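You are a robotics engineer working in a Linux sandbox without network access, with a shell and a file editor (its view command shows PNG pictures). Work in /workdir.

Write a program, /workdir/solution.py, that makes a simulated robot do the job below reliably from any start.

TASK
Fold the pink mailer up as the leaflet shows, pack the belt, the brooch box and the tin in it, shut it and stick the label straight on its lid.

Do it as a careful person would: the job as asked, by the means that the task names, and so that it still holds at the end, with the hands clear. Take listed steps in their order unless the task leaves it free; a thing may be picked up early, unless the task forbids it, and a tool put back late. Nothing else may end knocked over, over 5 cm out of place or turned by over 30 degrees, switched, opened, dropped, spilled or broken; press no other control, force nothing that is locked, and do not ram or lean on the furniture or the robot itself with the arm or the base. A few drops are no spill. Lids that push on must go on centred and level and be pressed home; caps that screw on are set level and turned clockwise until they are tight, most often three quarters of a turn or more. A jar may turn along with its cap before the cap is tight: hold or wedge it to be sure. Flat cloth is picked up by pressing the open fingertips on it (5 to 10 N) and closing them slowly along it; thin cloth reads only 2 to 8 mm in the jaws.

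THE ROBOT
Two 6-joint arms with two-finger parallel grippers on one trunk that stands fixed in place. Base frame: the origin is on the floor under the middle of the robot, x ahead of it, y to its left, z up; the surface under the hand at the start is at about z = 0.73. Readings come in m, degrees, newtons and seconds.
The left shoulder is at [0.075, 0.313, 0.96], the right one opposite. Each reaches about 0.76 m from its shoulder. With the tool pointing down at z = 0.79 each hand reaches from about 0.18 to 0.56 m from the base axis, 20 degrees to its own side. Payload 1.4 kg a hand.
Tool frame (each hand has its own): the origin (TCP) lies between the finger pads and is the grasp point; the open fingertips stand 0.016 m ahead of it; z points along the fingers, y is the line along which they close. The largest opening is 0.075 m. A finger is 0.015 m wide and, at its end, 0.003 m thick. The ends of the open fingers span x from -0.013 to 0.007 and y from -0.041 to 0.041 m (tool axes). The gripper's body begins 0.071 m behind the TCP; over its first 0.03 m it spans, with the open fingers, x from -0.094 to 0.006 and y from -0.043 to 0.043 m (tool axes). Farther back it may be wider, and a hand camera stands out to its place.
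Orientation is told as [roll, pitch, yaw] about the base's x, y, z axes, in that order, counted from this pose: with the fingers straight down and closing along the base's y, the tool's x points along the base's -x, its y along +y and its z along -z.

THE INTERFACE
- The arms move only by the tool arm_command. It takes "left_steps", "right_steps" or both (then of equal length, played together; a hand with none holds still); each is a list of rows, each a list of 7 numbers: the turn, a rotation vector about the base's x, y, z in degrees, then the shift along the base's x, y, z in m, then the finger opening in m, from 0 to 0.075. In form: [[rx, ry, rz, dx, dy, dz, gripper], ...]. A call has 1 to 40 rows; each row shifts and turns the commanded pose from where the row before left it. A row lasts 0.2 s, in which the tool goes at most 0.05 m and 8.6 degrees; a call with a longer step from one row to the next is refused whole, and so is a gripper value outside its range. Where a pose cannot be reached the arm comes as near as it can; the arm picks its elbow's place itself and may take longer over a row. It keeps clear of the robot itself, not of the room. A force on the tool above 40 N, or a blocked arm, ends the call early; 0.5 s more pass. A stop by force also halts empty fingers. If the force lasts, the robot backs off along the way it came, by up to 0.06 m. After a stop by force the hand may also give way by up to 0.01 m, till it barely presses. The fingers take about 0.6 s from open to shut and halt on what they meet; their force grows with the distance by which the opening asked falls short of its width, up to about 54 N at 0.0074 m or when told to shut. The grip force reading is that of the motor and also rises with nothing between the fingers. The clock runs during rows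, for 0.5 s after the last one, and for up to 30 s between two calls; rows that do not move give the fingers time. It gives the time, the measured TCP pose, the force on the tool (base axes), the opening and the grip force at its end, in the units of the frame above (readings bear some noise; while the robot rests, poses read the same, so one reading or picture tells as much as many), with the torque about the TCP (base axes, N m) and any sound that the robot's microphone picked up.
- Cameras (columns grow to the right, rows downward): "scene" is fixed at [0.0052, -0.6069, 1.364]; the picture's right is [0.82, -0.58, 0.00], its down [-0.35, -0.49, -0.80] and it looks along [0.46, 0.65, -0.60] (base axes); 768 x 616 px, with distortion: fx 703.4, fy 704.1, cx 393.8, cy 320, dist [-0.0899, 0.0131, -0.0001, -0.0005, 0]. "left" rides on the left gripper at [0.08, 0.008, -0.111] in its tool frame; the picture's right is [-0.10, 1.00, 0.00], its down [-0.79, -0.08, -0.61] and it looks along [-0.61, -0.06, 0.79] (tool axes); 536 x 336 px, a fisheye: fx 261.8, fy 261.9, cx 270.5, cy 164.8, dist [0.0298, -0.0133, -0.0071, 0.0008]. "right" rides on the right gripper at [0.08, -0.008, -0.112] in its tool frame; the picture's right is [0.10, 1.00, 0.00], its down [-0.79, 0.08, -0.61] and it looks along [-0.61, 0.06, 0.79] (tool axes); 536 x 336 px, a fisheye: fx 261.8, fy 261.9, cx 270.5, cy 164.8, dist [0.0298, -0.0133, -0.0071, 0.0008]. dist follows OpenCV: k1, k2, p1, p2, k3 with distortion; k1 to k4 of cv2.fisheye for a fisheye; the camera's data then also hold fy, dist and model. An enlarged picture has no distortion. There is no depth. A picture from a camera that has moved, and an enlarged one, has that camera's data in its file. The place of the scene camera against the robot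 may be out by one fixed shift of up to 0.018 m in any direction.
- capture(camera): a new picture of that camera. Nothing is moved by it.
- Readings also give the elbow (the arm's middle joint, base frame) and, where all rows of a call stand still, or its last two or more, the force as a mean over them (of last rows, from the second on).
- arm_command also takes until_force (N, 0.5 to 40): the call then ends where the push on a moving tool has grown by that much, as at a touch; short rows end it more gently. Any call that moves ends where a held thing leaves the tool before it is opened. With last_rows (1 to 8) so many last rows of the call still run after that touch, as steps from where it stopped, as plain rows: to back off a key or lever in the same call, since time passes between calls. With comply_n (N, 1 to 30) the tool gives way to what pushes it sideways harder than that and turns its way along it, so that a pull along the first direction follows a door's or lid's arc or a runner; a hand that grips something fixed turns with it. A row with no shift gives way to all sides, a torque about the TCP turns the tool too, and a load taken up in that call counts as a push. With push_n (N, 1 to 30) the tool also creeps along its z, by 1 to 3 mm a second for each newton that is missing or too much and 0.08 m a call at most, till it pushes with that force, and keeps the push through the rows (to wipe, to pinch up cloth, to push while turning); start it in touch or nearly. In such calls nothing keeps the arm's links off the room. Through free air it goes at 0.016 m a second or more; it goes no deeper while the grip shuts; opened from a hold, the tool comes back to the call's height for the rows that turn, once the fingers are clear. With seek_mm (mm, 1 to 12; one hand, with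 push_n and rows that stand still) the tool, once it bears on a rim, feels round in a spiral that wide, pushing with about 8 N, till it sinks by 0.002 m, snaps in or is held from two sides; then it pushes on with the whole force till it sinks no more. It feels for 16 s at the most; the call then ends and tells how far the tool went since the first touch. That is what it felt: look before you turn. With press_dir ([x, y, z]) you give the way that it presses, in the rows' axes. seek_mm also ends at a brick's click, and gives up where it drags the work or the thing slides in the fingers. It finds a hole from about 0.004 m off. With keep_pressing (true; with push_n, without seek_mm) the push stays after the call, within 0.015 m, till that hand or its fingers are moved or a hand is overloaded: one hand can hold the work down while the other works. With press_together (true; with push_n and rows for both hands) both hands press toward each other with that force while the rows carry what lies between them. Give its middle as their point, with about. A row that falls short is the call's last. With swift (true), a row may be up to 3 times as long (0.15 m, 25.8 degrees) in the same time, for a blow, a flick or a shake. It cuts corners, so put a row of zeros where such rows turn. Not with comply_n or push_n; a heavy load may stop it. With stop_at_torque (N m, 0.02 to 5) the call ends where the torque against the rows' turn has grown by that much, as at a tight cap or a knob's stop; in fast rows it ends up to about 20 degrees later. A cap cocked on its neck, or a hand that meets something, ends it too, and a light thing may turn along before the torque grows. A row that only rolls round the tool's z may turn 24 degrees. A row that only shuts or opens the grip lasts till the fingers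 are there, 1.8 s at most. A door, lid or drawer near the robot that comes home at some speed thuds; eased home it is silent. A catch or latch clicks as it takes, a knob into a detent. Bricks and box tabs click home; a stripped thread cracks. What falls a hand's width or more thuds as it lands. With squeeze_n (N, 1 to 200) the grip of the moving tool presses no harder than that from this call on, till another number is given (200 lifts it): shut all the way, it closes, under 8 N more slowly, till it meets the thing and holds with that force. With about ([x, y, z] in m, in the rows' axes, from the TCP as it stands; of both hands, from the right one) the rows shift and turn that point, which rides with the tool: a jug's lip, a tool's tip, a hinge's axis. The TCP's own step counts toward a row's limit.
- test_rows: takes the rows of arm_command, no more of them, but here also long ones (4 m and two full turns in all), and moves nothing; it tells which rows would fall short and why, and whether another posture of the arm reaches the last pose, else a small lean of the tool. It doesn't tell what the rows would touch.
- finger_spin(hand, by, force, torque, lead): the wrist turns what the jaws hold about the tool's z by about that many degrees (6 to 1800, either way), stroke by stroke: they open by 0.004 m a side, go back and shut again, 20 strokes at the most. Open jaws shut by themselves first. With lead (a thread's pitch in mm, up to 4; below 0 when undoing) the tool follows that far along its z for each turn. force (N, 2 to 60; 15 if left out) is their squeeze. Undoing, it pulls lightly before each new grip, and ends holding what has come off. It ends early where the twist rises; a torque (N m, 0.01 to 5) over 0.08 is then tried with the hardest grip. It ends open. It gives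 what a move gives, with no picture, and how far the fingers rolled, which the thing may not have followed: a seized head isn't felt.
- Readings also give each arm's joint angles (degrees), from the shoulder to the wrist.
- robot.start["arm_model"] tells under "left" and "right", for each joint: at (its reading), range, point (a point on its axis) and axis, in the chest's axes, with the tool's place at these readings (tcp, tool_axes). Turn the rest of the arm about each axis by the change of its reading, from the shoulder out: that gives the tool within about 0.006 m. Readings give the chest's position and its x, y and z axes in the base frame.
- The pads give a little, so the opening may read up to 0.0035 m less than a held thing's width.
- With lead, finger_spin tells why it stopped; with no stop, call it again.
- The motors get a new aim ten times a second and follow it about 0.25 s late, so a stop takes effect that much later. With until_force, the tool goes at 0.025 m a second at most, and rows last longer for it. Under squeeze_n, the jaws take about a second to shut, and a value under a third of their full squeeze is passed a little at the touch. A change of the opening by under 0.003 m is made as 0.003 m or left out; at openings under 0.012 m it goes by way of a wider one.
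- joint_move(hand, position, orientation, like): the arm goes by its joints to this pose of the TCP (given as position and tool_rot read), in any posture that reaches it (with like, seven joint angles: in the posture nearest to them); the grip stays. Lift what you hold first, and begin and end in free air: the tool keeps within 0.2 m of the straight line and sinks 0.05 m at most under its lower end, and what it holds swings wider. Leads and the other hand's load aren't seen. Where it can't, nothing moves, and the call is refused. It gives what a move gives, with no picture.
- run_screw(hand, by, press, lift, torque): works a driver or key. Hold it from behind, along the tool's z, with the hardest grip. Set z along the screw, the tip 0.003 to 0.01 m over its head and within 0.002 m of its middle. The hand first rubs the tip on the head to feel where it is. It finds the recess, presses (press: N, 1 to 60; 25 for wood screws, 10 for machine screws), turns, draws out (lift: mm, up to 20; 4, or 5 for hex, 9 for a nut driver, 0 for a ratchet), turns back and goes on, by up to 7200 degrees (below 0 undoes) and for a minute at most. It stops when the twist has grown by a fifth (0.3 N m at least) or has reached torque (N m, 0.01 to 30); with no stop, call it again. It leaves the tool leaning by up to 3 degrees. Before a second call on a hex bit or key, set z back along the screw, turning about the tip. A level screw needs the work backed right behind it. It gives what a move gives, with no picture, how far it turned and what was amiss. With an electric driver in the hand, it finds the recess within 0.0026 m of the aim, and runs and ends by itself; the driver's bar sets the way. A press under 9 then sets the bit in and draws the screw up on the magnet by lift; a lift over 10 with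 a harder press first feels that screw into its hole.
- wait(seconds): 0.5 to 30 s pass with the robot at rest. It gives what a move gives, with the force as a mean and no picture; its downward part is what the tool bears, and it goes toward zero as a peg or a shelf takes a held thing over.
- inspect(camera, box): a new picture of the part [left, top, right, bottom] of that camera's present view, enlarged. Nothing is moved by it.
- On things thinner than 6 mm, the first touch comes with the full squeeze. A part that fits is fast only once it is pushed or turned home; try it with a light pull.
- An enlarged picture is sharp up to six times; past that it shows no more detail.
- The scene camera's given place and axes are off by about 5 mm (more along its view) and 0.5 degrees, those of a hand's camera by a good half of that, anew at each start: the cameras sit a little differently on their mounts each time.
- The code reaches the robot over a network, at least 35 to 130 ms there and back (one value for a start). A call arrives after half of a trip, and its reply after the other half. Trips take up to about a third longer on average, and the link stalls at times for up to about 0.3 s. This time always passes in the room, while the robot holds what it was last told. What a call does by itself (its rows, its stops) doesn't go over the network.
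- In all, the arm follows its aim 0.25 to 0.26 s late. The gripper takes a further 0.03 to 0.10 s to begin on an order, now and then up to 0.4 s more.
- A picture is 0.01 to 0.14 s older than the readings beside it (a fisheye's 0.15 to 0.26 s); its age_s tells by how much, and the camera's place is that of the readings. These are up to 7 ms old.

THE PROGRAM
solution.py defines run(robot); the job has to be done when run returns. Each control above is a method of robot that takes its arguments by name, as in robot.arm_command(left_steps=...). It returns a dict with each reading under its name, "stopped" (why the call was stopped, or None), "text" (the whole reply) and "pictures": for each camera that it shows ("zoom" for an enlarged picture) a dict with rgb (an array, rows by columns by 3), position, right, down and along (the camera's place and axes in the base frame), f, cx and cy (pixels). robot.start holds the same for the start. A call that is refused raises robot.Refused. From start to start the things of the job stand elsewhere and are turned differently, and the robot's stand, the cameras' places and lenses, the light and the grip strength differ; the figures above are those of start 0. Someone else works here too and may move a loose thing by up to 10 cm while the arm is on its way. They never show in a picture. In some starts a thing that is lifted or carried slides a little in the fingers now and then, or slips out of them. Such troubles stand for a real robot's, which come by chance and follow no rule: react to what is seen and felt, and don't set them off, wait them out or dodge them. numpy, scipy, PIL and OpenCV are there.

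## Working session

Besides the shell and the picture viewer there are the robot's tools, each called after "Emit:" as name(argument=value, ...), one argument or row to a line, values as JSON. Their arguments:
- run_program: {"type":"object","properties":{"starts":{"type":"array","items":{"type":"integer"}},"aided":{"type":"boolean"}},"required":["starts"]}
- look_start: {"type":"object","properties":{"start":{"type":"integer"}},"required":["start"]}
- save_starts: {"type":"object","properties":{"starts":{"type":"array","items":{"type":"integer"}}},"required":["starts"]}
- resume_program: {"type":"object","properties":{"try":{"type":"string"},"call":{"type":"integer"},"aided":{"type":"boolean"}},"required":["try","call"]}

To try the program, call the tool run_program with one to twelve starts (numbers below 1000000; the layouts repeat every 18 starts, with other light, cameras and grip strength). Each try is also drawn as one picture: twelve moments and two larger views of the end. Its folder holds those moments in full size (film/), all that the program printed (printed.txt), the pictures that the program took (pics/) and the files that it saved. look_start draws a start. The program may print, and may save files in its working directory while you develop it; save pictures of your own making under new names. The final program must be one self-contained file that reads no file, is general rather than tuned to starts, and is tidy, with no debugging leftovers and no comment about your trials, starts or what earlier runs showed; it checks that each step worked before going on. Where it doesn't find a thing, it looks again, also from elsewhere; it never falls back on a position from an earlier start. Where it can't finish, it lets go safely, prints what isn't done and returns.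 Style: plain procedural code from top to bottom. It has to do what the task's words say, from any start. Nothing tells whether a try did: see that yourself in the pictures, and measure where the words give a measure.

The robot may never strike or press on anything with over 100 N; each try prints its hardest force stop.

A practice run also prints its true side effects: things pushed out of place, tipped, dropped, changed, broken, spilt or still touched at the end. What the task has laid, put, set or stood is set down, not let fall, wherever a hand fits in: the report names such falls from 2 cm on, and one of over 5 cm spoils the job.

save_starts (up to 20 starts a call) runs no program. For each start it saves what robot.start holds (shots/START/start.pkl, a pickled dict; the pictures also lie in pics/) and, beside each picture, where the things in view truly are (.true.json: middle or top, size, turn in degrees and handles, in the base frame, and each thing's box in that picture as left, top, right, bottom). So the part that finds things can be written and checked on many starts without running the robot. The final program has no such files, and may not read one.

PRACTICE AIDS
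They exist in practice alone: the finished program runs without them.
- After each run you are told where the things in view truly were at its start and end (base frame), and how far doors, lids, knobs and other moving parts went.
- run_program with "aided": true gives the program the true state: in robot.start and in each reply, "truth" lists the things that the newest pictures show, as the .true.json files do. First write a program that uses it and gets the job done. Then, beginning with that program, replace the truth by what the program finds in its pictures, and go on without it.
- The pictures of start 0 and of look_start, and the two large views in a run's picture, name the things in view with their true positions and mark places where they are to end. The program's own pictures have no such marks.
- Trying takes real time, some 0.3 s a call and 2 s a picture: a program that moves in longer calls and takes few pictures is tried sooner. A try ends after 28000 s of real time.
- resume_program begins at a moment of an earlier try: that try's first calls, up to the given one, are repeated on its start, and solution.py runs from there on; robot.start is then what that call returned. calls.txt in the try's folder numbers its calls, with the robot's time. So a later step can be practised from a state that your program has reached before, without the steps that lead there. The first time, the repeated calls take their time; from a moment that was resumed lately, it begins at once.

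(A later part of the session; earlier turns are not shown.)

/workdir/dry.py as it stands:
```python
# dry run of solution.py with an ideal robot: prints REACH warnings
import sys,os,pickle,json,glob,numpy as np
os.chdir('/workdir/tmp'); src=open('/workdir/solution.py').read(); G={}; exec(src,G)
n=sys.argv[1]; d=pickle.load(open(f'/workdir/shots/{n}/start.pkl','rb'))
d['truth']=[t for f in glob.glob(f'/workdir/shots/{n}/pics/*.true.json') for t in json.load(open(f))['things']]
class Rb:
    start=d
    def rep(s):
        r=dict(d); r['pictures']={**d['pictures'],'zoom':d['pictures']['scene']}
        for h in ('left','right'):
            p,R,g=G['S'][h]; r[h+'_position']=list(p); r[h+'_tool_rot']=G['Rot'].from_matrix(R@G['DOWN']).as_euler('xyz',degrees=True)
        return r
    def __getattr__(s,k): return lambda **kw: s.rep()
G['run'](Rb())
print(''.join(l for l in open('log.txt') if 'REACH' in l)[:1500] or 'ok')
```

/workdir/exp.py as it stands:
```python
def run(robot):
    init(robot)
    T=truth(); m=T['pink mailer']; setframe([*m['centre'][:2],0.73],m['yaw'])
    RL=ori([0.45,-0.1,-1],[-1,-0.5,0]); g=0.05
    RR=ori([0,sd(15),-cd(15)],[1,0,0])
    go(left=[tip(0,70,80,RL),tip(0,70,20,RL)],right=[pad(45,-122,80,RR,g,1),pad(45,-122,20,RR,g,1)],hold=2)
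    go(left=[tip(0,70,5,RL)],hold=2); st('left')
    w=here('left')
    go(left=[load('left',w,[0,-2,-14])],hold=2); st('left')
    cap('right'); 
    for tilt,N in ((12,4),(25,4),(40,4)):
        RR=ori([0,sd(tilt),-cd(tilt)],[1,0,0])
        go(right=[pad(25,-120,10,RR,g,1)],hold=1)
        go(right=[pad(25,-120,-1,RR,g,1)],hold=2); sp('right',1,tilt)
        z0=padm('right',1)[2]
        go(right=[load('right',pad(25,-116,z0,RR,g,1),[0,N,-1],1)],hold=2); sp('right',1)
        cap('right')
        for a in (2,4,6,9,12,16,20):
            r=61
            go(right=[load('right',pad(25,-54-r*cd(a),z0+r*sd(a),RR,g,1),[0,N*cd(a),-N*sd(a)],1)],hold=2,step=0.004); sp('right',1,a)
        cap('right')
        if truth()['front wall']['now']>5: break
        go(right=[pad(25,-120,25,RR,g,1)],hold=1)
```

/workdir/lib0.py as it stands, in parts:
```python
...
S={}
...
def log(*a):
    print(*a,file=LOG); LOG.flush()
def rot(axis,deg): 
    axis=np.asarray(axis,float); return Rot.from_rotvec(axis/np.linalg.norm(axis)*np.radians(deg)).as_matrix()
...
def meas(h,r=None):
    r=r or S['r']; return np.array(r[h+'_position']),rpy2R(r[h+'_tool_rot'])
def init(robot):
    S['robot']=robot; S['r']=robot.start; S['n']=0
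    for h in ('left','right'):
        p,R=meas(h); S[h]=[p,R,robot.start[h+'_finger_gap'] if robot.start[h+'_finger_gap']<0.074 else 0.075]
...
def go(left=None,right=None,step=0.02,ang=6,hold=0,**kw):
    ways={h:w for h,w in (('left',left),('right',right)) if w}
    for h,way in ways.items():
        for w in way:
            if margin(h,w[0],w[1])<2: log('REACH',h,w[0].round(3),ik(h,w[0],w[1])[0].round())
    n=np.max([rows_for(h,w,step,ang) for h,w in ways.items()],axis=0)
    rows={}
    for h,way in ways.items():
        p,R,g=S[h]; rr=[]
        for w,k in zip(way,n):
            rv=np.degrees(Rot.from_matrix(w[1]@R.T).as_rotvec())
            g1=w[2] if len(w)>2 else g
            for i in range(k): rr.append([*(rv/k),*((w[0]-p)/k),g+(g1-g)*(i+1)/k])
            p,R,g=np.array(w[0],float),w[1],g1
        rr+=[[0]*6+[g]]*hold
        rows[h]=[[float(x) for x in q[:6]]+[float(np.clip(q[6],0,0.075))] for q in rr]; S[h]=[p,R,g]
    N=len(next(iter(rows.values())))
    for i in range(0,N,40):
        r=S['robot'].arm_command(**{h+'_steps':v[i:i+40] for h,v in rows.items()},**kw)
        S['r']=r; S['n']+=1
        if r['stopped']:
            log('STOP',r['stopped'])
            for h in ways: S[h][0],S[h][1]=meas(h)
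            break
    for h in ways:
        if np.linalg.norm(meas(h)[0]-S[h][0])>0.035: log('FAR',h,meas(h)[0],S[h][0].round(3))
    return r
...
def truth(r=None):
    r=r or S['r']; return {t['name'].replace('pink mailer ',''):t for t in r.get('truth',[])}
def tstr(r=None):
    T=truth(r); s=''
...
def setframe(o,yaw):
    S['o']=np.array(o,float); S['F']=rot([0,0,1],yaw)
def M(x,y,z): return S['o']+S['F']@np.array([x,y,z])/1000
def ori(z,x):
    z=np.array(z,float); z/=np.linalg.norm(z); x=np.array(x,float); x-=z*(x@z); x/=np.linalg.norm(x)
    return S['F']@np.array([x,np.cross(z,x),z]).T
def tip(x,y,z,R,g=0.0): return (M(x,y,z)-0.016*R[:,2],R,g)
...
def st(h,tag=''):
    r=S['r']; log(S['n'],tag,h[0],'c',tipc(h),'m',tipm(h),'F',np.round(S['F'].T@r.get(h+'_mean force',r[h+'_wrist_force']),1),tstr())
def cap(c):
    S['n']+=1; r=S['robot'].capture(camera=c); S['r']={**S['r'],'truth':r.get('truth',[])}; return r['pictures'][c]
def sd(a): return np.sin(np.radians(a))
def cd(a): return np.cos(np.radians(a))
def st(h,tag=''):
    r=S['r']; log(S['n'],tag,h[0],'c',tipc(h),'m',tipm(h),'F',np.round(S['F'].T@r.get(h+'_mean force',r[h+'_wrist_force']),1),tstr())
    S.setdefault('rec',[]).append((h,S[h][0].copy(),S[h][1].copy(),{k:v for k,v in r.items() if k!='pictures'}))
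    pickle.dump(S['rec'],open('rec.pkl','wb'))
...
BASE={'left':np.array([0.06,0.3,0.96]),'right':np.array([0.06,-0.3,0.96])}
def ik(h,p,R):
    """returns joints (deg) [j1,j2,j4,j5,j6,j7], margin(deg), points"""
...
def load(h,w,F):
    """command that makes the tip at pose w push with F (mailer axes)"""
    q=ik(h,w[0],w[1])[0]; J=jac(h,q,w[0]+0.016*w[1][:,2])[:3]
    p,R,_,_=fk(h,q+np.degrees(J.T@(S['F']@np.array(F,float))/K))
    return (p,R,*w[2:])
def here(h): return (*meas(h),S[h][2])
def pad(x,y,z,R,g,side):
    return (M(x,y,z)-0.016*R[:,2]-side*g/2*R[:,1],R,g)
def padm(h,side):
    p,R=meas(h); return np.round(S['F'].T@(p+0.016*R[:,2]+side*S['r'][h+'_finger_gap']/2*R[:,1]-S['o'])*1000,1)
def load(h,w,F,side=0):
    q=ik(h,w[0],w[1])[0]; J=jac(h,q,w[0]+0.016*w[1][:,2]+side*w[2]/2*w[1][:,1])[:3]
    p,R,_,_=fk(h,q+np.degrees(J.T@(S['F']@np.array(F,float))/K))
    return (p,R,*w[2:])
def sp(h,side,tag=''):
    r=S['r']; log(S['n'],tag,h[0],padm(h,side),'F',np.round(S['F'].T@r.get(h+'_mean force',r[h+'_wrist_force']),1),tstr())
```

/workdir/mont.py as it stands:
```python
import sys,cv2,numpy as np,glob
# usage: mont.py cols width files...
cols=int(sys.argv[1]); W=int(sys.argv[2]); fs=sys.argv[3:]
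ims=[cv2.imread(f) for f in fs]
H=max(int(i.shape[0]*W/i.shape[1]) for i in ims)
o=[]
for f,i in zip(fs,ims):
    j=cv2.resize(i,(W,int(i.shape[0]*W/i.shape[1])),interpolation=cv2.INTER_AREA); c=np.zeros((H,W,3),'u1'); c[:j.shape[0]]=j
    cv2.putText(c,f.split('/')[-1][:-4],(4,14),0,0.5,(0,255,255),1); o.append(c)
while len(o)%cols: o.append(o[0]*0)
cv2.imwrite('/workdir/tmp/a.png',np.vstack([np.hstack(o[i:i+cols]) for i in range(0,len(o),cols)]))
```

```bash
cd /workdir; d=$(ls -d runs/* | tail -1); cat $d/log.txt; python3 mont.py 3 400 $(ls $d/pics/*.png | grep -v 000_)
```

```text
REACH left [ 0.486 -0.1    0.825] [ 39.  80.  14.  79.  66. -29.]
REACH left [ 0.486 -0.1    0.765] [ 39.  86.  14.  73.  66. -29.]
FAR left [ 0.4641 -0.028   0.8529] [ 0.486 -0.1    0.765]
FAR right [ 0.302  -0.1626  0.8534] [ 0.306 -0.123  0.772]
REACH left [ 0.486 -0.1    0.75 ] [ 39.  87.  14.  71.  66. -29.]
FAR left [ 0.4501 -0.0176  0.8164] [ 0.486 -0.1    0.75 ]
2  l c [-0. 70.  5.] m [-76.5  22.1  71.5] F [ 1.2  3.1 -1.9] M[0. 0. 1.] -99.0 t0 
FAR left [0.3981 0.0762 0.8409] [0.426 0.004 0.757]
3  l c [-95.3  -6.8  12. ] m [-163.3  -45.4   95.5] F [ 1.9  5.5 -0. ] M[0. 0. 1.] -99.0 t0 
FAR right [ 0.3098 -0.1424  0.8414] [ 0.312 -0.104  0.761]
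FAR right [ 0.3103 -0.1422  0.8319] [ 0.312 -0.104  0.75 ]
6 12 r [  58.9 -116.2   81.5] F [-0.4  0.1  1.1] M[0. 0. 1.] -99.0 t0 
FAR right [ 0.3269 -0.1421  0.9162] [ 0.332 -0.106  0.837]
7  r [ 56.1 -98.9 164.9] F [ 0.4 -0.6 -1.4] M[0. 0. 1.] -99.0 t0 
FAR right [ 0.3302 -0.1422  0.9205] [ 0.334 -0.105  0.841]
9 2 r [ 55.6 -95.4 169. ] F [ 0.5 -0.5 -0.9] M[0. 0. 1.] -99.0 t0 
FAR right [ 0.3304 -0.1427  0.9216] [ 0.334 -0.105  0.843]
10 4 r [ 56.1 -95.1 170.1] F [-0.5 -0.2 -1.4] M[0. 0. 1.] -99.0 t0 
FAR right [ 0.3307 -0.1429  0.9235] [ 0.334 -0.106  0.845]
11 6 r [ 56.2 -94.8 172. ] F [ 0.2 -0.3 -1. ] M[0. 0. 1.] -99.0 t0 
FAR right [ 0.3314 -0.143   0.9278] [ 0.334 -0.106  0.847]
12 9 r [ 56.2 -94.1 176.3] F [ 1.1 -1.3 -0.8] M[0. 0. 1.] -99.0 t0 
FAR right [ 0.3311 -0.1435  0.9298] [ 0.334 -0.106  0.85 ]
13 12 r [ 56.8 -94.4 178.3] F [ 0.3 -0.2 -1.2] M[0. 0. 1.] -99.0 t0 
FAR right [ 0.3323 -0.1441  0.9324] [ 0.334 -0.106  0.853]
14 16 r [ 57.2 -93.1 180.9] F [-0.6 -0.1 -0.8] M[0. 0. 1.] -99.0 t0 
FAR right [ 0.3318 -0.1445  0.9374] [ 0.335 -0.107  0.857]
15 20 r [ 57.8 -93.6 185.9] F [ 1.4 -1.6 -1.4] M[0. 0. 1.] -99.0 t0 
FAR right [ 0.3117 -0.1422  0.8585] [ 0.312 -0.104  0.776]
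FAR right [ 0.3046 -0.1407  0.8451] [ 0.307 -0.103  0.765]
FAR right [ 0.3045 -0.1416  0.8369] [ 0.307 -0.103  0.754]
19 25 r [  59.1 -117.    82.3] F [-0.  -0.   1.3] M[0. 0. 1.] -99.0 t0 
FAR right [ 0.3188 -0.1431  0.9187] [ 0.323 -0.105  0.843]
20  r [  58.3 -101.7  163.5] F [-0.3 -0.1 -1.6] M[0. 0. 1.] -99.0 t0 
FAR right [ 0.3223 -0.1426  0.9237] [ 0.326 -0.105  0.847]
22 2 r [ 57.3 -98.  168.3] F [ 0.5 -0.8 -1.4] M[0. 0. 1.] -99.0 t0 
FAR right [ 0.3215 -0.143   0.9263] [ 0.326 -0.105  0.849]
23 4 r [ 57.8 -98.7 170.9] F [ 0.4 -0.1 -0.9] M[0. 0. 1.] -99.0 t0 
FAR right [ 0.3224 -0.1424  0.9283] [ 0.325 -0.105  0.851]
24 6 r [ 57.  -97.9 172.9] F [-0.5  0.3 -0.9] M[0. 0. 1.] -99.0 t0 
FAR right [ 0.3217 -0.1435  0.9321] [ 0.325 -0.105  0.853]
25 9 r [ 58.4 -98.5 176.8] F [-0.6  0.2 -1.2] M[0. 0. 1.] -99.0 t0 
FAR right [ 0.3218 -0.1439  0.9346] [ 0.325 -0.106  0.856]
26 12 r [ 58.7 -98.4 179.3] F [-0.1  0.  -1. ] M[0. 0. 1.] -99.0 t0 
FAR right [ 0.3232 -0.1434  0.9371] [ 0.326 -0.106  0.859]
27 16 r [ 57.9 -97.  181.7] F [ 0.8 -0.9 -1. ] M[0. 0. 1.] -99.0 t0 
FAR right [ 0.3234 -0.1449  0.9412] [ 0.326 -0.106  0.862]
28 20 r [ 59.4 -96.8 186. ] F [ 0.9 -0.9 -1.2] M[0. 0. 1.] -99.0 t0 
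FAR right [ 0.3046 -0.1429  0.8627] [ 0.307 -0.103  0.78 ]
FAR right [ 0.299  -0.1391  0.8506] [ 0.3   -0.102  0.768]
FAR right [ 0.2995 -0.1388  0.8396] [ 0.3   -0.102  0.757]
32 40 r [  57.1 -115.6   81.7] F [-0.   0.2  1. ] M[0. 0. 1.] -99.0 t0 
FAR right [ 0.31   -0.1405  0.9223] [ 0.312 -0.105  0.845]
33  r [  57.2 -104.   164.1] F [-0.3  0.3 -1.2] M[0. 0. 1.] -99.0 t0 
FAR right [ 0.3128 -0.1402  0.9283] [ 0.315 -0.105  0.85 ]
35 2 r [  56.4 -101.   170. ] F [-0.7 -0.3 -0.7] M[0. 0. 1.] -99.0 t0 
FAR right [ 0.3115 -0.1414  0.9299] [ 0.315 -0.105  0.851]
36 4 r [  57.8 -102.   171.6] F [-0.5  0.9 -1. ] M[0. 0. 1.] -99.0 t0 
FAR right [ 0.3117 -0.1421  0.9313] [ 0.315 -0.105  0.853]
37 6 r [  58.6 -101.8  173. ] F [ 0.5 -0.3 -1. ] M[0. 0. 1.] -99.0 t0 
FAR right [ 0.3115 -0.1427  0.9334] [ 0.315 -0.105  0.856]
38 9 r [  59.3 -101.9  175.1] F [-0.5 -0.  -1.4] M[0. 0. 1.] -99.0 t0 
FAR right [ 0.3116 -0.1428  0.9374] [ 0.315 -0.105  0.858]
39 12 r [  59.3 -101.8  179.1] F [ 0.1  0.3 -1.2] M[0. 0. 1.] -99.0 t0 
FAR right [ 0.3122 -0.1437  0.9408] [ 0.315 -0.106  0.861]
40 16 r [  60.2 -101.2  182.6] F [ 0.3 -0.5 -1.3] M[0. 0. 1.] -99.0 t0 
FAR right [ 0.313  -0.1435  0.9436] [ 0.316 -0.106  0.864]
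41 20 r [  59.9 -100.5  185.4] F [-0.7 -0.3 -1.3] M[0. 0. 1.] -99.0 t0 
FAR right [ 0.2979 -0.1408  0.8663] [ 0.3   -0.102  0.783]
```

View /workdir/tmp/a.png

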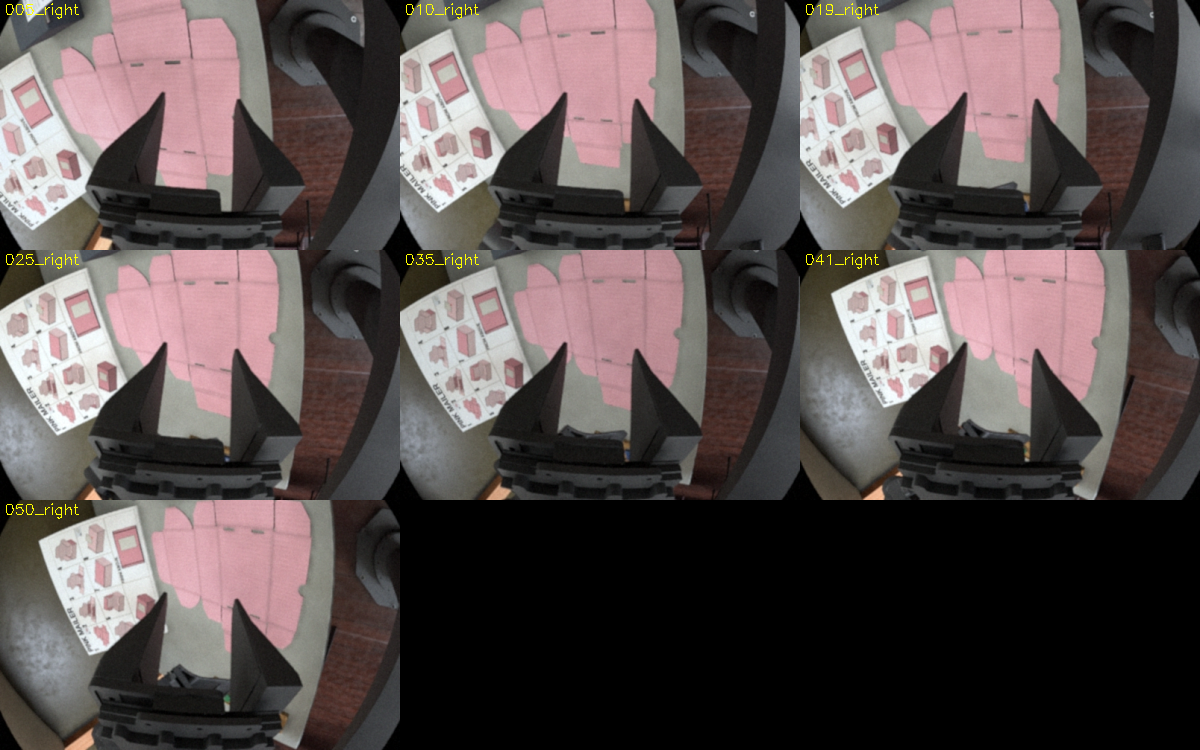

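```bash
cd /workdir; python3 - <<'E'
s=open('lib0.py').read()
s=s.replace("log('REACH',h,w[0].round(3),ik(h,w[0],w[1])[0].round())","log('REACH',h,w[0].round(3),ik(h,w[0],w[1])[0].round()); raise SystemExit")
s=s.replace("        r=S['robot'].arm_command(","        t=S['robot'].test_rows(**{h+'_steps':v[i:i+40] for h,v in rows.items()}); S['n']+=1\n        if 'short' in t['text'] and 'would fall' in t['text']: log('SHORT',t['text']); raise RuntimeError('short')\n        r=S['robot'].arm_command(")
s=s.replace("    for h in ways:\n        if np.linalg.norm(meas(h)[0]-S[h][0])>0.035: log('FAR',h,meas(h)[0],S[h][0].round(3))\n","")
s=s.replace("return {t['name'].replace('pink mailer ',''):t for t in r.get('truth',[])}","return {t['name'].replace('pink mailer ',''):t for t in r.get('truth',[])}\ndef now(n): return truth().get(n,{}).get('now',0)")
open('lib0.py','w').write(s)
s=open('exp.py').read()
s=s.replace("0,70,","-5,35,").replace("[0.45,-0.1,-1]","[0.5,0.0,-1]").replace("truth()['front wall']['now']","now('front wall')")
open('exp.py','w').write(s)
s=open('dry.py').read()
s=s.replace("G['run'](Rb())","try: G['run'](Rb())\nexcept SystemExit: pass")
open('dry.py','w').write(s)
E
cat lib0.py exp.py > solution.py; python3 dry.py 16 2>&1 | tail -3
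```

```text
REACH left [ 0.45  -0.088  0.824] [ 40.  79.  14.  73.  67. -27.]
```

```bash
cd /workdir; cat >> lib0.py <<'E'
def aim(h,pt,tilt,roll=0,turn=0):
    e=M(*pt)-BASE[h]; e[2]=0; e/=np.linalg.norm(e); e=rot([0,0,1],turn)@e
    z=sd(tilt)*e-cd(tilt)*np.array([0,0,1.]); x=-cd(tilt)*e-sd(tilt)*np.array([0,0,1.])
    return rot(z,roll)@np.array([x,np.cross(z,x),z]).T
E
sed -i "s/RL=ori(\[0.5,0.0,-1\],\[-1,-0.5,0\])/RL=aim('left',(-5,35,0),33)/" exp.py; cat lib0.py exp.py > solution.py; python3 dry.py 16 2>&1 | tail -3
```

```text
ok
```

Emit:
run_program(
  starts=[16],
  aided=true,
)

```text
start 16: the program crashed; ended at 0 s after 1 calls; force stops 0; side effects: none; picture: runs/010_start16/film.png
truly, at the start (base frame, m): pink mailer middle [0.414, -0.095, 0.731], turned -99.0 degrees; belt middle [0.361, 0.319, 0.744], turned -96.0 degrees; pink mailer inside top [0.418, -0.096, 0.733], turned -99.0 degrees; brooch box middle [0.44, 0.311, 0.744], turned -92.0 degrees; tin middle [0.52, 0.304, 0.744], turned -96.0 degrees; label middle [0.493, -0.339, 0.805], turned -94.0 degrees; pink mailer right inner wall middle [0.384, -0.279, 0.731], turned to 0.0 degrees (shut 90.0, open 0.0); order tray middle [0.44, 0.311, 0.736], turned -96.0 degrees; pink mailer right wall top middle [0.389, -0.246, 0.731], turned to 0.0 degrees (shut 90.0, open 0.0); label feeder middle [0.538, -0.342, 0.767], turned -94.0 degrees; pink mailer right front ear middle [0.314, -0.189, 0.731], turned to -0.0 degrees (shut 90.0, open 0.0); pink mailer right outer wall middle [0.395, -0.213, 0.731], turned to -0.0 degrees (shut 90.0, open 0.0); pink mailer right back ear middle [0.478, -0.216, 0.731], turned to 0.0 degrees (shut 90.0, open 0.0)
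truly, at the end (base frame, m): pink mailer middle [0.414, -0.095, 0.731], turned -99.0 degrees; belt middle [0.361, 0.319, 0.744], turned -96.0 degrees; pink mailer inside top [0.418, -0.096, 0.733], turned -99.0 degrees; brooch box middle [0.44, 0.311, 0.744], turned -92.0 degrees; tin middle [0.52, 0.304, 0.744], turned -96.0 degrees; label middle [0.493, -0.339, 0.805], turned -94.0 degrees; pink mailer right inner wall middle [0.384, -0.279, 0.731], turned to 0.0 degrees (shut 90.0, open 0.0); order tray middle [0.44, 0.311, 0.736], turned -96.0 degrees; pink mailer right wall top middle [0.389, -0.246, 0.731], turned to 0.0 degrees (shut 90.0, open 0.0); label feeder middle [0.538, -0.342, 0.767], turned -94.0 degrees; pink mailer right front ear middle [0.314, -0.189, 0.731], turned to -0.0 degrees (shut 90.0, open 0.0); pink mailer right outer wall middle [0.395, -0.213, 0.731], turned to -0.0 degrees (shut 90.0, open 0.0); pink mailer right back ear middle [0.478, -0.216, 0.731], turned to 0.0 degrees (shut 90.0, open 0.0)
truly, parts that move: pink mailer right inner wall turns from 90 (shut) to 0 (open) degrees: 0 at the start, 0 to 0 on the way, 0 at the end; pink mailer right wall top turns from 90 (shut) to 0 (open) degrees: 0 at the start, 0 to 0 on the way, 0 at the end; pink mailer right front ear turns from 90 (shut) to 0 (open) degrees: -0 at the start, -0 to -0 on the way, -0 at the end; pink mailer right outer wall turns from 90 (shut) to 0 (open) degrees: -0 at the start, -0 to -0 on the way, -0 at the end; pink mailer right back ear turns from 90 (shut) to 0 (open) degrees: 0 at the start, 0 to 0 on the way, 0 at the end
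Traceback (most recent call last):
  File "solution.py", line 165, in run
    go(left=[tip(-5,35,80,RL),tip(-5,35,20,RL)],right=[pad(45,-122,80,RR,g,1),pad(45,-122,20,RR,g,1)],hold=2)
    ~~^^^^^^^^^^^^^^^^^^^^^^^^^^^^^^^^^^^^^^^^^^^^^^^^^^^^^^^^^^^^^^^^^^^^^^^^^^^^^^^^^^^^^^^^^^^^^^^^^^^^^^^
  File "solution.py", line 43, in go
    if 'short' in t['text'] and 'would fall' in t['text']: log('SHORT',t['text']); raise RuntimeError('short')
                                                                                   ^^^^^^^^^^^^^^^^^^^^^^^^^^^
RuntimeError: short
```

```bash
cd /workdir; d=$(ls -d runs/* | tail -1); cat $d/log.txt; python3 mont.py 4 300 $(ls $d/pics/*.png | grep -v 000_)
```

```text
SHORT left hand would fall short: row 31, 32 (row 31: the arm would meet the other arm; short by 0.02 m and 2.0 degrees; another posture of the arm reaches the last pose)
right hand would fall short: row 31, 32 (row 31: the arm would meet the other arm; short by 0.011 m and 3.0 degrees; another posture of the arm reaches the last pose)Traceback (most recent call last):
  File "/workdir/mont.py", line 5, in <module>
    H=max(int(i.shape[0]*W/i.shape[1]) for i in ims)
ValueError: max() iterable argument is empty
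```

```bash
cd /workdir; cat > exp.py <<'E'
def run(robot):
    init(robot)
    T=truth(); m=T['pink mailer']; setframe([*m['centre'][:2],0.73],m['yaw'])
    RL=aim('left',(-60,-78,0),20); g=0.04
    RR=ori([-sd(15),0,-cd(15)],[0,-1,0])
    go(left=[tip(-60,-78,80,RL),tip(-60,-78,20,RL)],right=[pad(140,-78,80,RR,g,-1),pad(140,-78,20,RR,g,-1)],hold=2)
    go(left=[tip(-60,-78,4,RL)],hold=2); st('left')
    w=here('left')
    go(left=[load('left',w,[2,0,-14])],hold=2); st('left')
    cap('right'); 
    for tilt,N in ((12,4),(25,4),(40,4)):
        RR=ori([-sd(tilt),0,-cd(tilt)],[0,-1,0])
        go(right=[pad(140,-78,10,RR,g,-1)],hold=1)
        go(right=[pad(140,-78,-2,RR,g,-1)],hold=2); sp('right',-1,tilt)
        z0=padm('right',-1)[2]
        go(right=[load('right',pad(134,-78,z0,RR,g,-1),[-N,0,-1],-1)],hold=2); sp('right',-1)
        cap('right')
        for a in (2,4,7,11,16,22):
            r=49
            go(right=[load('right',pad(85+r*cd(a),-78,z0+r*sd(a),RR,g,-1),[-N*cd(a),0,-N*sd(a)],-1)],hold=2,step=0.004); sp('right',-1,a)
        cap('right')
        if now('right front ear')>5: break
        go(right=[pad(140,-78,25,RR,g,-1)],hold=1)
E
cat lib0.py exp.py > solution.py; python3 dry.py 16 2>&1 | tail -3
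cat > res.sh <<'E'
#!/bin/bash
# res.sh cols width : show log + montage of last run
d=$(ls -d /workdir/runs/* | tail -1); cat $d/log.txt
f=$(ls $d/pics/*.png | grep -v 000_); [ -n "$f" ] && python3 /workdir/mont.py ${1:-3} ${2:-400} $f
true
E
chmod +x res.sh
```

```text
ok
```

Emit:
run_program(
  starts=[16],
  aided=true,
)

```text
start 16: the program ran to its end; ended at 47 s after 73 calls; force stops 1, the hardest at 40 N; side effects: order box front is still touched; picture: runs/011_start16/film.png
truly, at the start (base frame, m): pink mailer middle [0.414, -0.095, 0.731], turned -99.0 degrees; belt middle [0.361, 0.319, 0.744], turned -96.0 degrees; pink mailer inside top [0.418, -0.096, 0.733], turned -99.0 degrees; brooch box middle [0.44, 0.311, 0.744], turned -92.0 degrees; tin middle [0.52, 0.304, 0.744], turned -96.0 degrees; label middle [0.493, -0.339, 0.805], turned -94.0 degrees; pink mailer right inner wall middle [0.384, -0.279, 0.731], turned to 0.0 degrees (shut 90.0, open 0.0); order tray middle [0.44, 0.311, 0.736], turned -96.0 degrees; pink mailer right wall top middle [0.389, -0.246, 0.731], turned to 0.0 degrees (shut 90.0, open 0.0); label feeder middle [0.538, -0.342, 0.767], turned -94.0 degrees; pink mailer right front ear middle [0.314, -0.189, 0.731], turned to -0.0 degrees (shut 90.0, open 0.0); pink mailer right outer wall middle [0.395, -0.213, 0.731], turned to -0.0 degrees (shut 90.0, open 0.0); pink mailer right back ear middle [0.478, -0.216, 0.731], turned to 0.0 degrees (shut 90.0, open 0.0)
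truly, at the end (base frame, m): pink mailer middle [0.415, -0.094, 0.731], turned -99.0 degrees; belt middle [0.361, 0.319, 0.744], turned -96.0 degrees; pink mailer inside top [0.419, -0.095, 0.733], turned -99.0 degrees; brooch box middle [0.44, 0.311, 0.744], turned -92.0 degrees; tin middle [0.52, 0.304, 0.744], turned -96.0 degrees; label middle [0.493, -0.339, 0.805], turned -94.0 degrees; pink mailer left front ear middle [0.35, 0.026, 0.732], turned to 0.1 degrees (shut 90.0, open 0.0); pink mailer right front ear middle [0.315, -0.188, 0.731], turned to -0.0 degrees (shut 90.0, open 0.0); pink mailer front wall middle [0.332, -0.081, 0.731], turned to -0.0 degrees (shut 90.0, open 0.0); pink mailer left outer wall middle [0.434, 0.023, 0.732], turned to 0.0 degrees (shut 90.0, open 0.0); pink mailer right outer wall middle [0.396, -0.212, 0.732], turned to 0.0 degrees (shut 90.0, open 0.0); pink mailer right wall top middle [0.39, -0.245, 0.732], turned to -0.0 degrees (shut 90.0, open 0.0); pink mailer right inner wall middle [0.385, -0.278, 0.732], turned to -0.0 degrees (shut 90.0, open 0.0); pink mailer left wall top middle [0.439, 0.056, 0.732], turned to -0.0 degrees (shut 90.0, open 0.0); pink mailer left inner wall middle [0.445, 0.089, 0.732], turned to -0.0 degrees (shut 90.0, open 0.0); pink mailer left back ear middle [0.514, 0.0, 0.732], turned to 0.0 degrees (shut 90.0, open 0.0)
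truly, parts that move: pink mailer right inner wall turns from 90 (shut) to 0 (open) degrees: 0 at the start, 0 to 0 on the way, -0 at the end; pink mailer right wall top turns from 90 (shut) to 0 (open) degrees: 0 at the start, 0 to 0 on the way, -0 at the end; pink mailer right front ear turns from 90 (shut) to 0 (open) degrees: -0 at the start, -0 to 2.1 on the way, -0 at the end; pink mailer right outer wall turns from 90 (shut) to 0 (open) degrees: -0 at the start, -0 to -0 on the way, 0 at the end; pink mailer right back ear turns from 90 (shut) to 0 (open) degrees: 0 at the start, 0 to 0 on the way, 0 at the end; pink mailer left front ear turns from 90 (shut) to 0 (open) degrees: -0 at the start, -0 to 0.1 on the way, 0.1 at the end; pink mailer front wall turns from 90 (shut) to 0 (open) degrees: 0 at the start, 0 to 0 on the way, -0 at the end; pink mailer left outer wall turns from 90 (shut) to 0 (open) degrees: -0 at the start, -0 to -0 on the way, 0 at the end
```

```bash
/workdir/res.sh
```

```text
4  l c [-60. -78.   4.] m [-60.8 -77.8  12.1] F [-0.5 -0.9  3.1] M[0. 0. 2.] -99.0 t0 
6  l c [ -80.1 -113.8  -27.6] m [-58.5 -81.    9.4] F [-1.5  0.1 14.6] M[0. 0. 2.] -99.0 t0 
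11 12 r [142.  -79.    1.4] F [ 0.7 -1.8  1.2] M[0. 0. 2.] -99.0 t0 
13  r [124.8 -79.5   4.3] F [ 1.9 -1.6  0.8] M[0. 0. 2.] -99.0 t0 
16 2 r [121.7 -76.7   4.7] F [ 0.2  0.8 -0.8] M[0. 0. 2.] -99.0 t0 
18 4 r [121.8 -76.7   6.3] F [ 0.2 -0.2 -1.3] M[0. 0. 2.] -99.0 t0 
20 7 r [121.3 -76.3   9.5] F [ 0.2  0.3 -1.8] M[0. 0. 2.] -99.0 t0 
22 11 r [120.9 -76.7  11.8] F [ 0.2  0.4 -1.2] M[0. 0. 2.] -99.0 t0 
24 16 r [120.4 -76.8  15.7] F [ 0.6  0.3 -1.8] M[0. 0. 2.] -99.0 t0 
26 22 r [118.9 -77.6  21.2] F [ 0.   0.9 -1.1] M[0. 0. 2.] -99.0 t0 
33 25 r [140.5 -77.1   0.7] F [0.8 0.2 3.3] M[0. 0. 2.] -99.0 t0 
35  r [132.4 -79.6   2.1] F [3.8 0.1 0.2] M[0. 0. 2.] -99.0 t0 
38 2 r [132.3 -79.7   2.3] F [ 3.1 -0.5 -1.3] M[0. 0. 2.] -99.0 t0 
40 4 r [132.3 -79.8   2.7] F [ 2.1  0.2 -1.7] M[0. 0. 2.] -99.0 t0 rfe=1
42 7 r [132.4 -79.4   4.5] F [ 2.7  0.9 -1. ] M[0. 0. 2.] -99.0 t0 rfe=2
44 11 r [126.5 -78.5   9.7] F [ 0.8 -0.7 -1.2] M[0. 0. 2.] -99.0 t0 rfe=1
46 16 r [125.2 -78.8  14.2] F [ 0.1  0.5 -1.4] M[0. 0. 2.] -99.0 t0 rfe=1
48 22 r [122.5 -79.4  18.7] F [ 0.2  1.7 -1.4] M[0. 0. 2.] -99.0 t0 rfe=1
STOP stopped in row 3 (right hand): the force on the tool passed its limit at 40 N (the readings are from after the stop); the commanded pose is now the measured one
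55 40 r [140.4 -81.    2.2] F [ 5.9 -0.7 13. ] M[1. 0. 2.] -99.0 t0 rfe=1
57  r [126.6 -78.6   5.9] F [ 0.5 -0.   0.9] M[-1.  1.  2.] -99.0 t0 
60 2 r [125.8 -79.4   6.6] F [ 0.  -0.5 -0.3] M[-1.  1.  2.] -99.0 t0 
62 4 r [125.6 -80.3   7.5] F [ 0.8  0.6 -1.7] M[-1.  1.  2.] -99.0 t0 
64 7 r [125.4 -80.4  10. ] F [ 0.3  0.3 -1.3] M[-1.  1.  2.] -99.0 t0 
66 11 r [125.7 -80.3  12.2] F [ 0.5  0.1 -1.5] M[-1.  1.  2.] -99.0 t0 
68 16 r [123.5 -80.2  16.6] F [ 0.5  0.7 -2.1] M[-1.  1.  2.] -99.0 t0 
70 22 r [121.9 -80.   22.1] F [ 0.2  1.3 -0.7] M[-1.  1.  2.] -99.0 t0 
```

View /workdir/tmp/a.png

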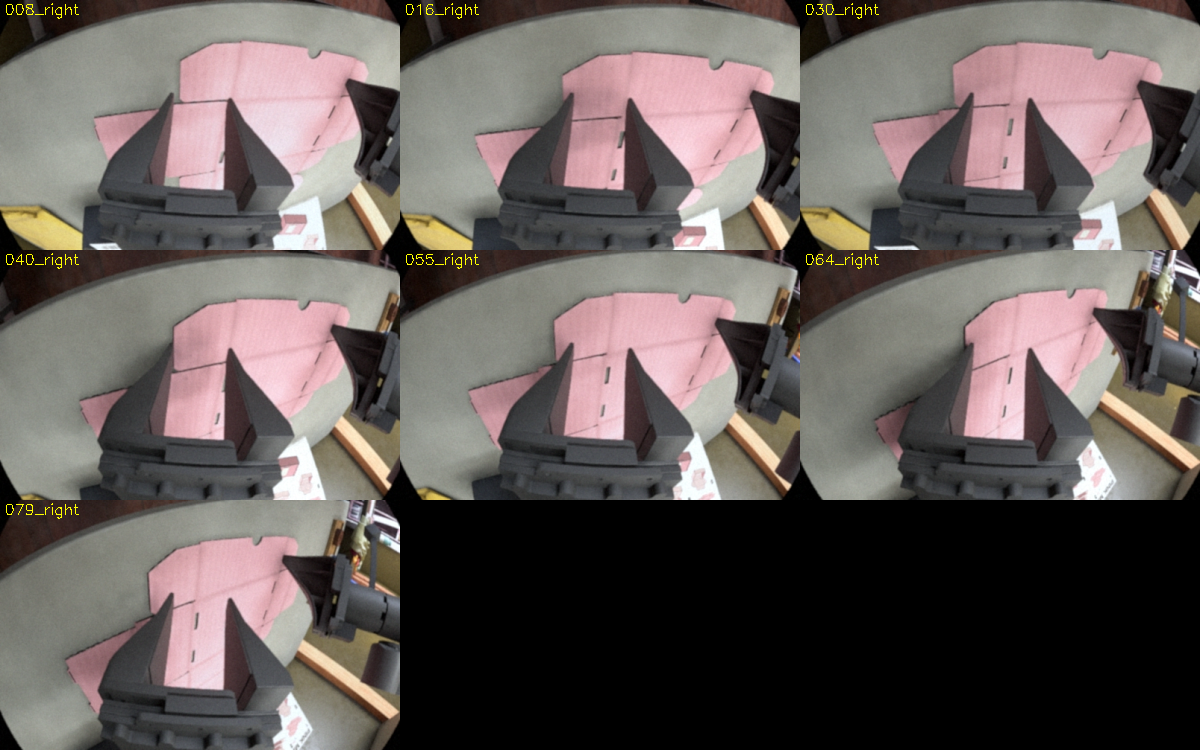

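```bash
cd /workdir
cat > exp.py <<'E'
def run(robot):
    init(robot)
    T=truth(); m=T['pink mailer']; setframe([*m['centre'][:2],0.73],m['yaw'])
    RL=aim('left',(-60,-78,0),20); g=0.06
    RR=ori([-sd(15),0,-cd(15)],[0,-1,0])
    go(left=[tip(-60,-78,80,RL),tip(-60,-78,20,RL)],right=[pad(140,-78,80,RR,g,-1),pad(140,-78,30,RR,g,-1)],hold=2)
    go(left=[tip(-60,-78,4,RL)],hold=2); st('left')
    w=here('left')
    go(left=[load('left',w,[3,0,-16])],hold=2); st('left')
    cap('right'); 
    for tilt,N in ((12,6),(22,6),(32,6)):
        RR=ori([-sd(tilt),0,-cd(tilt)],[0,-1,0])
        go(right=[pad(140,-78,25,RR,g,-1)],hold=1,ang=2)
        go(right=[pad(139,-78,-3,RR,g,-1)],hold=2,step=0.006); sp('right',-1,tilt)
        z0=padm('right',-1)[2]
        for v in (4,2):
            go(right=[load('right',pad(133,-78,z0,RR,g,-1),[-N,0,-v],-1)],hold=2,step=0.006); sp('right',-1,'v')
        cap('right')
        for a in (0,3,6,10,15,22,30):
            r=48
            go(right=[load('right',pad(85+r*cd(a),-78,z0+r*sd(a),RR,g,-1),[-N*cd(a),0,-N*sd(a)],-1)],hold=2,step=0.004); sp('right',-1,a)
        cap('right')
        if now('right front ear')>8: break
        go(right=[pad(140,-78,25,RR,g,-1)],hold=1)
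    if now('right front ear')>8:
        for a in (45,90,130):
            go(right=[pad(85+38*cd(b),-78,2+38*sd(b),RR,g,-1) for b in range(int(now('right front ear'))+5,a+1,5)],hold=2,step=0.004); sp('right',-1,a)
            go(right=[pad(112,-78,15,RR,0.075,-1)],hold=2,step=0.004); sp('right',-1,'back')
            S['r']=robot.wait(seconds=5); sp('right',-1,'wait')
        cap('right')
E
cat lib0.py exp.py > solution.py; python3 dry.py 16 2>&1 | tail -3
```

```text
ok
```

Emit:
run_program(
  starts=[16],
  aided=true,
)

```text
start 16: the program ran to its end; ended at 64 s after 47 calls; force stops 0; side effects: order box front is still touched; picture: runs/012_start16/film.png
truly, at the start (base frame, m): pink mailer middle [0.414, -0.095, 0.731], turned -99.0 degrees; belt middle [0.361, 0.319, 0.744], turned -96.0 degrees; pink mailer inside top [0.418, -0.096, 0.733], turned -99.0 degrees; brooch box middle [0.44, 0.311, 0.744], turned -92.0 degrees; tin middle [0.52, 0.304, 0.744], turned -96.0 degrees; label middle [0.493, -0.339, 0.805], turned -94.0 degrees; pink mailer right inner wall middle [0.384, -0.279, 0.731], turned to 0.0 degrees (shut 90.0, open 0.0); order tray middle [0.44, 0.311, 0.736], turned -96.0 degrees; pink mailer right wall top middle [0.389, -0.246, 0.731], turned to 0.0 degrees (shut 90.0, open 0.0); label feeder middle [0.538, -0.342, 0.767], turned -94.0 degrees; pink mailer right front ear middle [0.314, -0.189, 0.731], turned to -0.0 degrees (shut 90.0, open 0.0); pink mailer right outer wall middle [0.395, -0.213, 0.731], turned to -0.0 degrees (shut 90.0, open 0.0); pink mailer right back ear middle [0.478, -0.216, 0.731], turned to 0.0 degrees (shut 90.0, open 0.0)
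truly, at the end (base frame, m): pink mailer middle [0.413, -0.095, 0.732], turned -99.0 degrees; belt middle [0.361, 0.319, 0.744], turned -96.0 degrees; pink mailer inside top [0.417, -0.096, 0.733], turned -99.0 degrees; brooch box middle [0.44, 0.311, 0.744], turned -92.0 degrees; tin middle [0.52, 0.304, 0.744], turned -96.0 degrees; label middle [0.493, -0.339, 0.805], turned -94.0 degrees; pink mailer left front ear middle [0.349, 0.025, 0.732], turned to 0.2 degrees (shut 90.0, open 0.0); pink mailer right front ear middle [0.314, -0.189, 0.734], turned to 6.9 degrees (shut 90.0, open 0.0); pink mailer front wall middle [0.33, -0.082, 0.732], turned to 0.0 degrees (shut 90.0, open 0.0); pink mailer left outer wall middle [0.433, 0.022, 0.732], turned to 0.2 degrees (shut 90.0, open 0.0); pink mailer right outer wall middle [0.394, -0.213, 0.732], turned to -0.0 degrees (shut 90.0, open 0.0); pink mailer left wall top middle [0.438, 0.055, 0.732], turned to -0.0 degrees (shut 90.0, open 0.0); pink mailer right wall top middle [0.389, -0.246, 0.732], turned to -0.0 degrees (shut 90.0, open 0.0); pink mailer left inner wall middle [0.443, 0.088, 0.732], turned to -0.0 degrees (shut 90.0, open 0.0); pink mailer right inner wall middle [0.384, -0.279, 0.732], turned to -0.0 degrees (shut 90.0, open 0.0); pink mailer right back ear middle [0.478, -0.216, 0.732], turned to -0.0 degrees (shut 90.0, open 0.0)
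truly, parts that move: pink mailer right inner wall turns from 90 (shut) to 0 (open) degrees: 0 at the start, 0 to 0 on the way, -0 at the end; pink mailer right wall top turns from 90 (shut) to 0 (open) degrees: 0 at the start, 0 to 0 on the way, -0 at the end; pink mailer right front ear turns from 90 (shut) to 0 (open) degrees: -0 at the start, -0.1 to 23.8 on the way, 6.9 at the end; pink mailer right outer wall turns from 90 (shut) to 0 (open) degrees: -0 at the start, -0 to -0 on the way, -0 at the end; pink mailer right back ear turns from 90 (shut) to 0 (open) degrees: 0 at the start, 0 to 0 on the way, -0 at the end; pink mailer left front ear turns from 90 (shut) to 0 (open) degrees: -0 at the start, -0 to 0.2 on the way, 0.2 at the end; pink mailer front wall turns from 90 (shut) to 0 (open) degrees: 0 at the start, 0 to 0 on the way, 0 at the end; pink mailer left outer wall turns from 90 (shut) to 0 (open) degrees: -0 at the start, -0 to 0.2 on the way, 0.2 at the end
```

```bash
/workdir/res.sh
```

```text
4  l c [-60. -78.   4.] m [-59.9 -77.6  12.1] F [-0.2  0.4  4. ] M[0. 0. 2.] -99.0 t0 
6  l c [ -78.4 -118.8  -31.8] m [-57.1 -80.9   9.1] F [-2.6 -0.7 17.2] M[0. 0. 2.] -99.0 t0 
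11 12 r [137.9 -76.    0.1] F [0.4 0.8 2.7] M[0. 0. 2.] -99.0 t0 
13 v r [131.3 -77.1   0.2] F [ 6.2 -0.4  3.9] M[0. 0. 2.] -99.0 t0 
15 v r [131.3 -77.    0.8] F [ 5.9 -0.8 -0.1] M[0. 0. 2.] -99.0 t0 
18 0 r [131.2 -76.8   1.4] F [ 5.6  0.1 -1.3] M[0. 0. 2.] -99.0 t0 rfe=1
20 3 r [131.3 -76.7   1.9] F [ 5.1  0.5 -1.8] M[0. 0. 2.] -99.0 t0 rfe=2
22 6 r [131.1 -76.9   5.1] F [ 5.2  1.2 -1.3] M[0. 0. 2.] -99.0 t0 rfe=5
24 10 r [130.8 -77.    8.2] F [ 4.5 -0.7 -0.6] M[0. 0. 2.] -99.0 t0 rfe=9
26 15 r [130.3 -76.8  11.4] F [ 4.   2.1 -1.1] M[0. 0. 2.] -99.0 t0 rfe=12
28 22 r [129.3 -77.   16. ] F [ 4.5  0.4 -0.9] M[ 0. -1.  2.] -99.0 t0 rfe=18
30 30 r [127.6 -76.9  20.7] F [ 4.6  1.2 -1. ] M[ 0. -1.  2.] -99.0 t0 rfe=24
33 45 r [116.2 -76.8  26.7] F [ 0.7  0.1 -0.6] M[ 0. -1.  2.] -99.0 t0 rfe=7
35 back r [113.6 -78.3  15.6] F [ 0.7 -0.4  0.3] M[ 0. -1.  2.] -99.0 t0 rfe=7
35 wait r [113.4 -78.3  15.6] F [ 0.6 -0.5  0.4] M[ 0. -1.  2.] -99.0 t0 rfe=7
37 90 r [ 86.6 -78.3  39.6] F [ 0.6 -0.9  0.4] M[ 0. -1.  2.] -99.0 t0 rfe=7
39 back r [108.7 -78.   16.6] F [-1.1  1.3  0.3] M[ 0. -1.  2.] -99.0 t0 rfe=7
39 wait r [108.8 -78.1  16.5] F [-0.4  0.1  0.3] M[ 0. -1.  2.] -99.0 t0 rfe=7
41 130 r [ 62.8 -78.   34.4] F [ 1.5 -1.4  0.7] M[ 0. -1.  2.] -99.0 t0 rfe=7
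43 back r [111.8 -77.6  15.2] F [-0.4 -0.   0.3] M[ 0. -1.  2.] -99.0 t0 rfe=7
43 wait r [111.9 -77.7  15.2] F [-0.3  0.2 -0.2] M[ 0. -1.  2.] -99.0 t0 rfe=7
```

```bash
cd /workdir
cat > devwrap.py <<'E'

_run=run
def run(robot):
    import pickle as _p, numpy as _n, traceback
    cfg=RESUME
    old=[]
    if cfg:
        with open(cfg[0]+'/replies.pkl','rb') as f:
            while len(old)<cfg[1]+1: old.append(_p.load(f))
    out=open('replies.pkl','wb')
    class W:
        Refused=getattr(robot,'Refused',Exception); n=0
        start=old[0][2] if old else dict(robot.start)
        def __getattr__(s,k):
            def f(**kw):
                W.n+=1
                if W.n<len(old):
                    k0,kw0,r=old[W.n]
                    if k0!=k: raise RuntimeError(f'replay mismatch at {W.n}: {k0} vs {k}')
                    if k=='arm_command':
                        for a in ('left_steps','right_steps'):
                            if (a in kw)!=(a in kw0): print('replay differs',W.n)
                            elif a in kw:
                                d=_n.abs(_n.sum(kw[a],0)-_n.sum(kw0[a],0))[:6]
                                if d[3:].max()>0.0005 or d[:3].max()>0.3: print('replay differs',W.n,d.round(4))
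                    kw=kw0
                else:
                    try: r=getattr(robot,k)(**kw)
                    except W.Refused as e: r=e
                _p.dump((k,kw,r if not isinstance(r,Exception) else str(r)),out); out.flush()
                if isinstance(r,(Exception,str)): raise W.Refused(str(r))
                return r
            return f
    _p.dump(('start',{},W.start),out)
    globals()['WRAP']=W
    _run(W())
E
cat > build.sh <<'E'
#!/bin/bash
cd /workdir
if [ -n "$1" ]; then R="('$(ls -d /workdir/runs/$1*)',$2)"; else R=None; fi
(cat ${SRC:-lib0.py exp.py}; echo; echo "RESUME=$R"; cat devwrap.py) > solution.py
E
chmod +x build.sh
sed -i "s/G\['run'\]/G['_run']/" dry.py
cat > exp.py <<'E'
def hook(h,side,g,hinge,out,r,pos,top,tilt=12,N=6,xh=(0,-1,0)):
    """hinge: point on hinge (mm), out: outward unit vector, r: reach"""
    out=np.array(out,float); hinge=np.array(hinge,float); up=np.array([0,0,1.])
    R=ori(-sd(tilt)*out-cd(tilt)*up,xh)
    P=lambda rr,a,z0: hinge+rr*cd(a)*out+(z0+rr*sd(a))*up
    go(**{h:[pad(*P(r+6,0,30),R,g,side)]},hold=1,ang=3)
    go(**{h:[pad(*P(r+6,0,-3),R,g,side)]},hold=2,step=0.006); sp(h,side,'land')
    z0=padm(h,side)[2]
    for v in (4,2):
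        go(**{h:[load(h,pad(*P(r,0,z0),R,g,side),-N*out-v*up,side)]},hold=1,step=0.006); sp(h,side,'v')
    for aa in np.array_split(np.arange(0,top+1,4),3):
        go(**{h:[load(h,pad(*P(r,a,z0),R,g,side),-N*(cd(a)*out+sd(a)*up),side) for a in aa]},hold=1,step=0.004); sp(h,side,aa[-1])
    return R
def run(robot):
    init(robot)
    T=truth(); m=T['pink mailer']; setframe([*m['centre'][:2],0.73],m['yaw'])
    RL=aim('left',(-60,-78,0),20); g=0.075
    RR=ori([-sd(15),0,-cd(15)],[0,-1,0])
    go(left=[tip(-60,-78,80,RL),tip(-60,-78,20,RL)],right=[pad(140,-78,80,RR,g,-1),pad(140,-78,30,RR,g,-1)],hold=2)
    go(left=[tip(-60,-78,4,RL)],hold=2); st('left')
    w=here('left')
    go(left=[load('left',w,[3,0,-16])],hold=2); st('left')
    cap('right'); 
    RR=hook('right',-1,g,(85,-78,0),(1,0,0),48,0,60)
    go(right=[pad(140,-78,50,RR,g,-1)],hold=2,step=0.006); sp('right',-1,'back')
    for x in (90,75,65,55,48):
        go(right=[pad(130,-78,25,RR,g,-1),pad(x,-78,25,RR,g,-1)],hold=2,step=0.01); sp('right',-1,x)
        go(right=[pad(130,-78,25,RR,g,-1)],hold=2,step=0.01); sp('right',-1,'back')
    for i in range(3):
        S['r']=robot.wait(seconds=10); sp('right',-1,'wait')
    cap('right')
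E
./build.sh; python3 dry.py 16 2>&1 | tail -3
```

```text
ok
```

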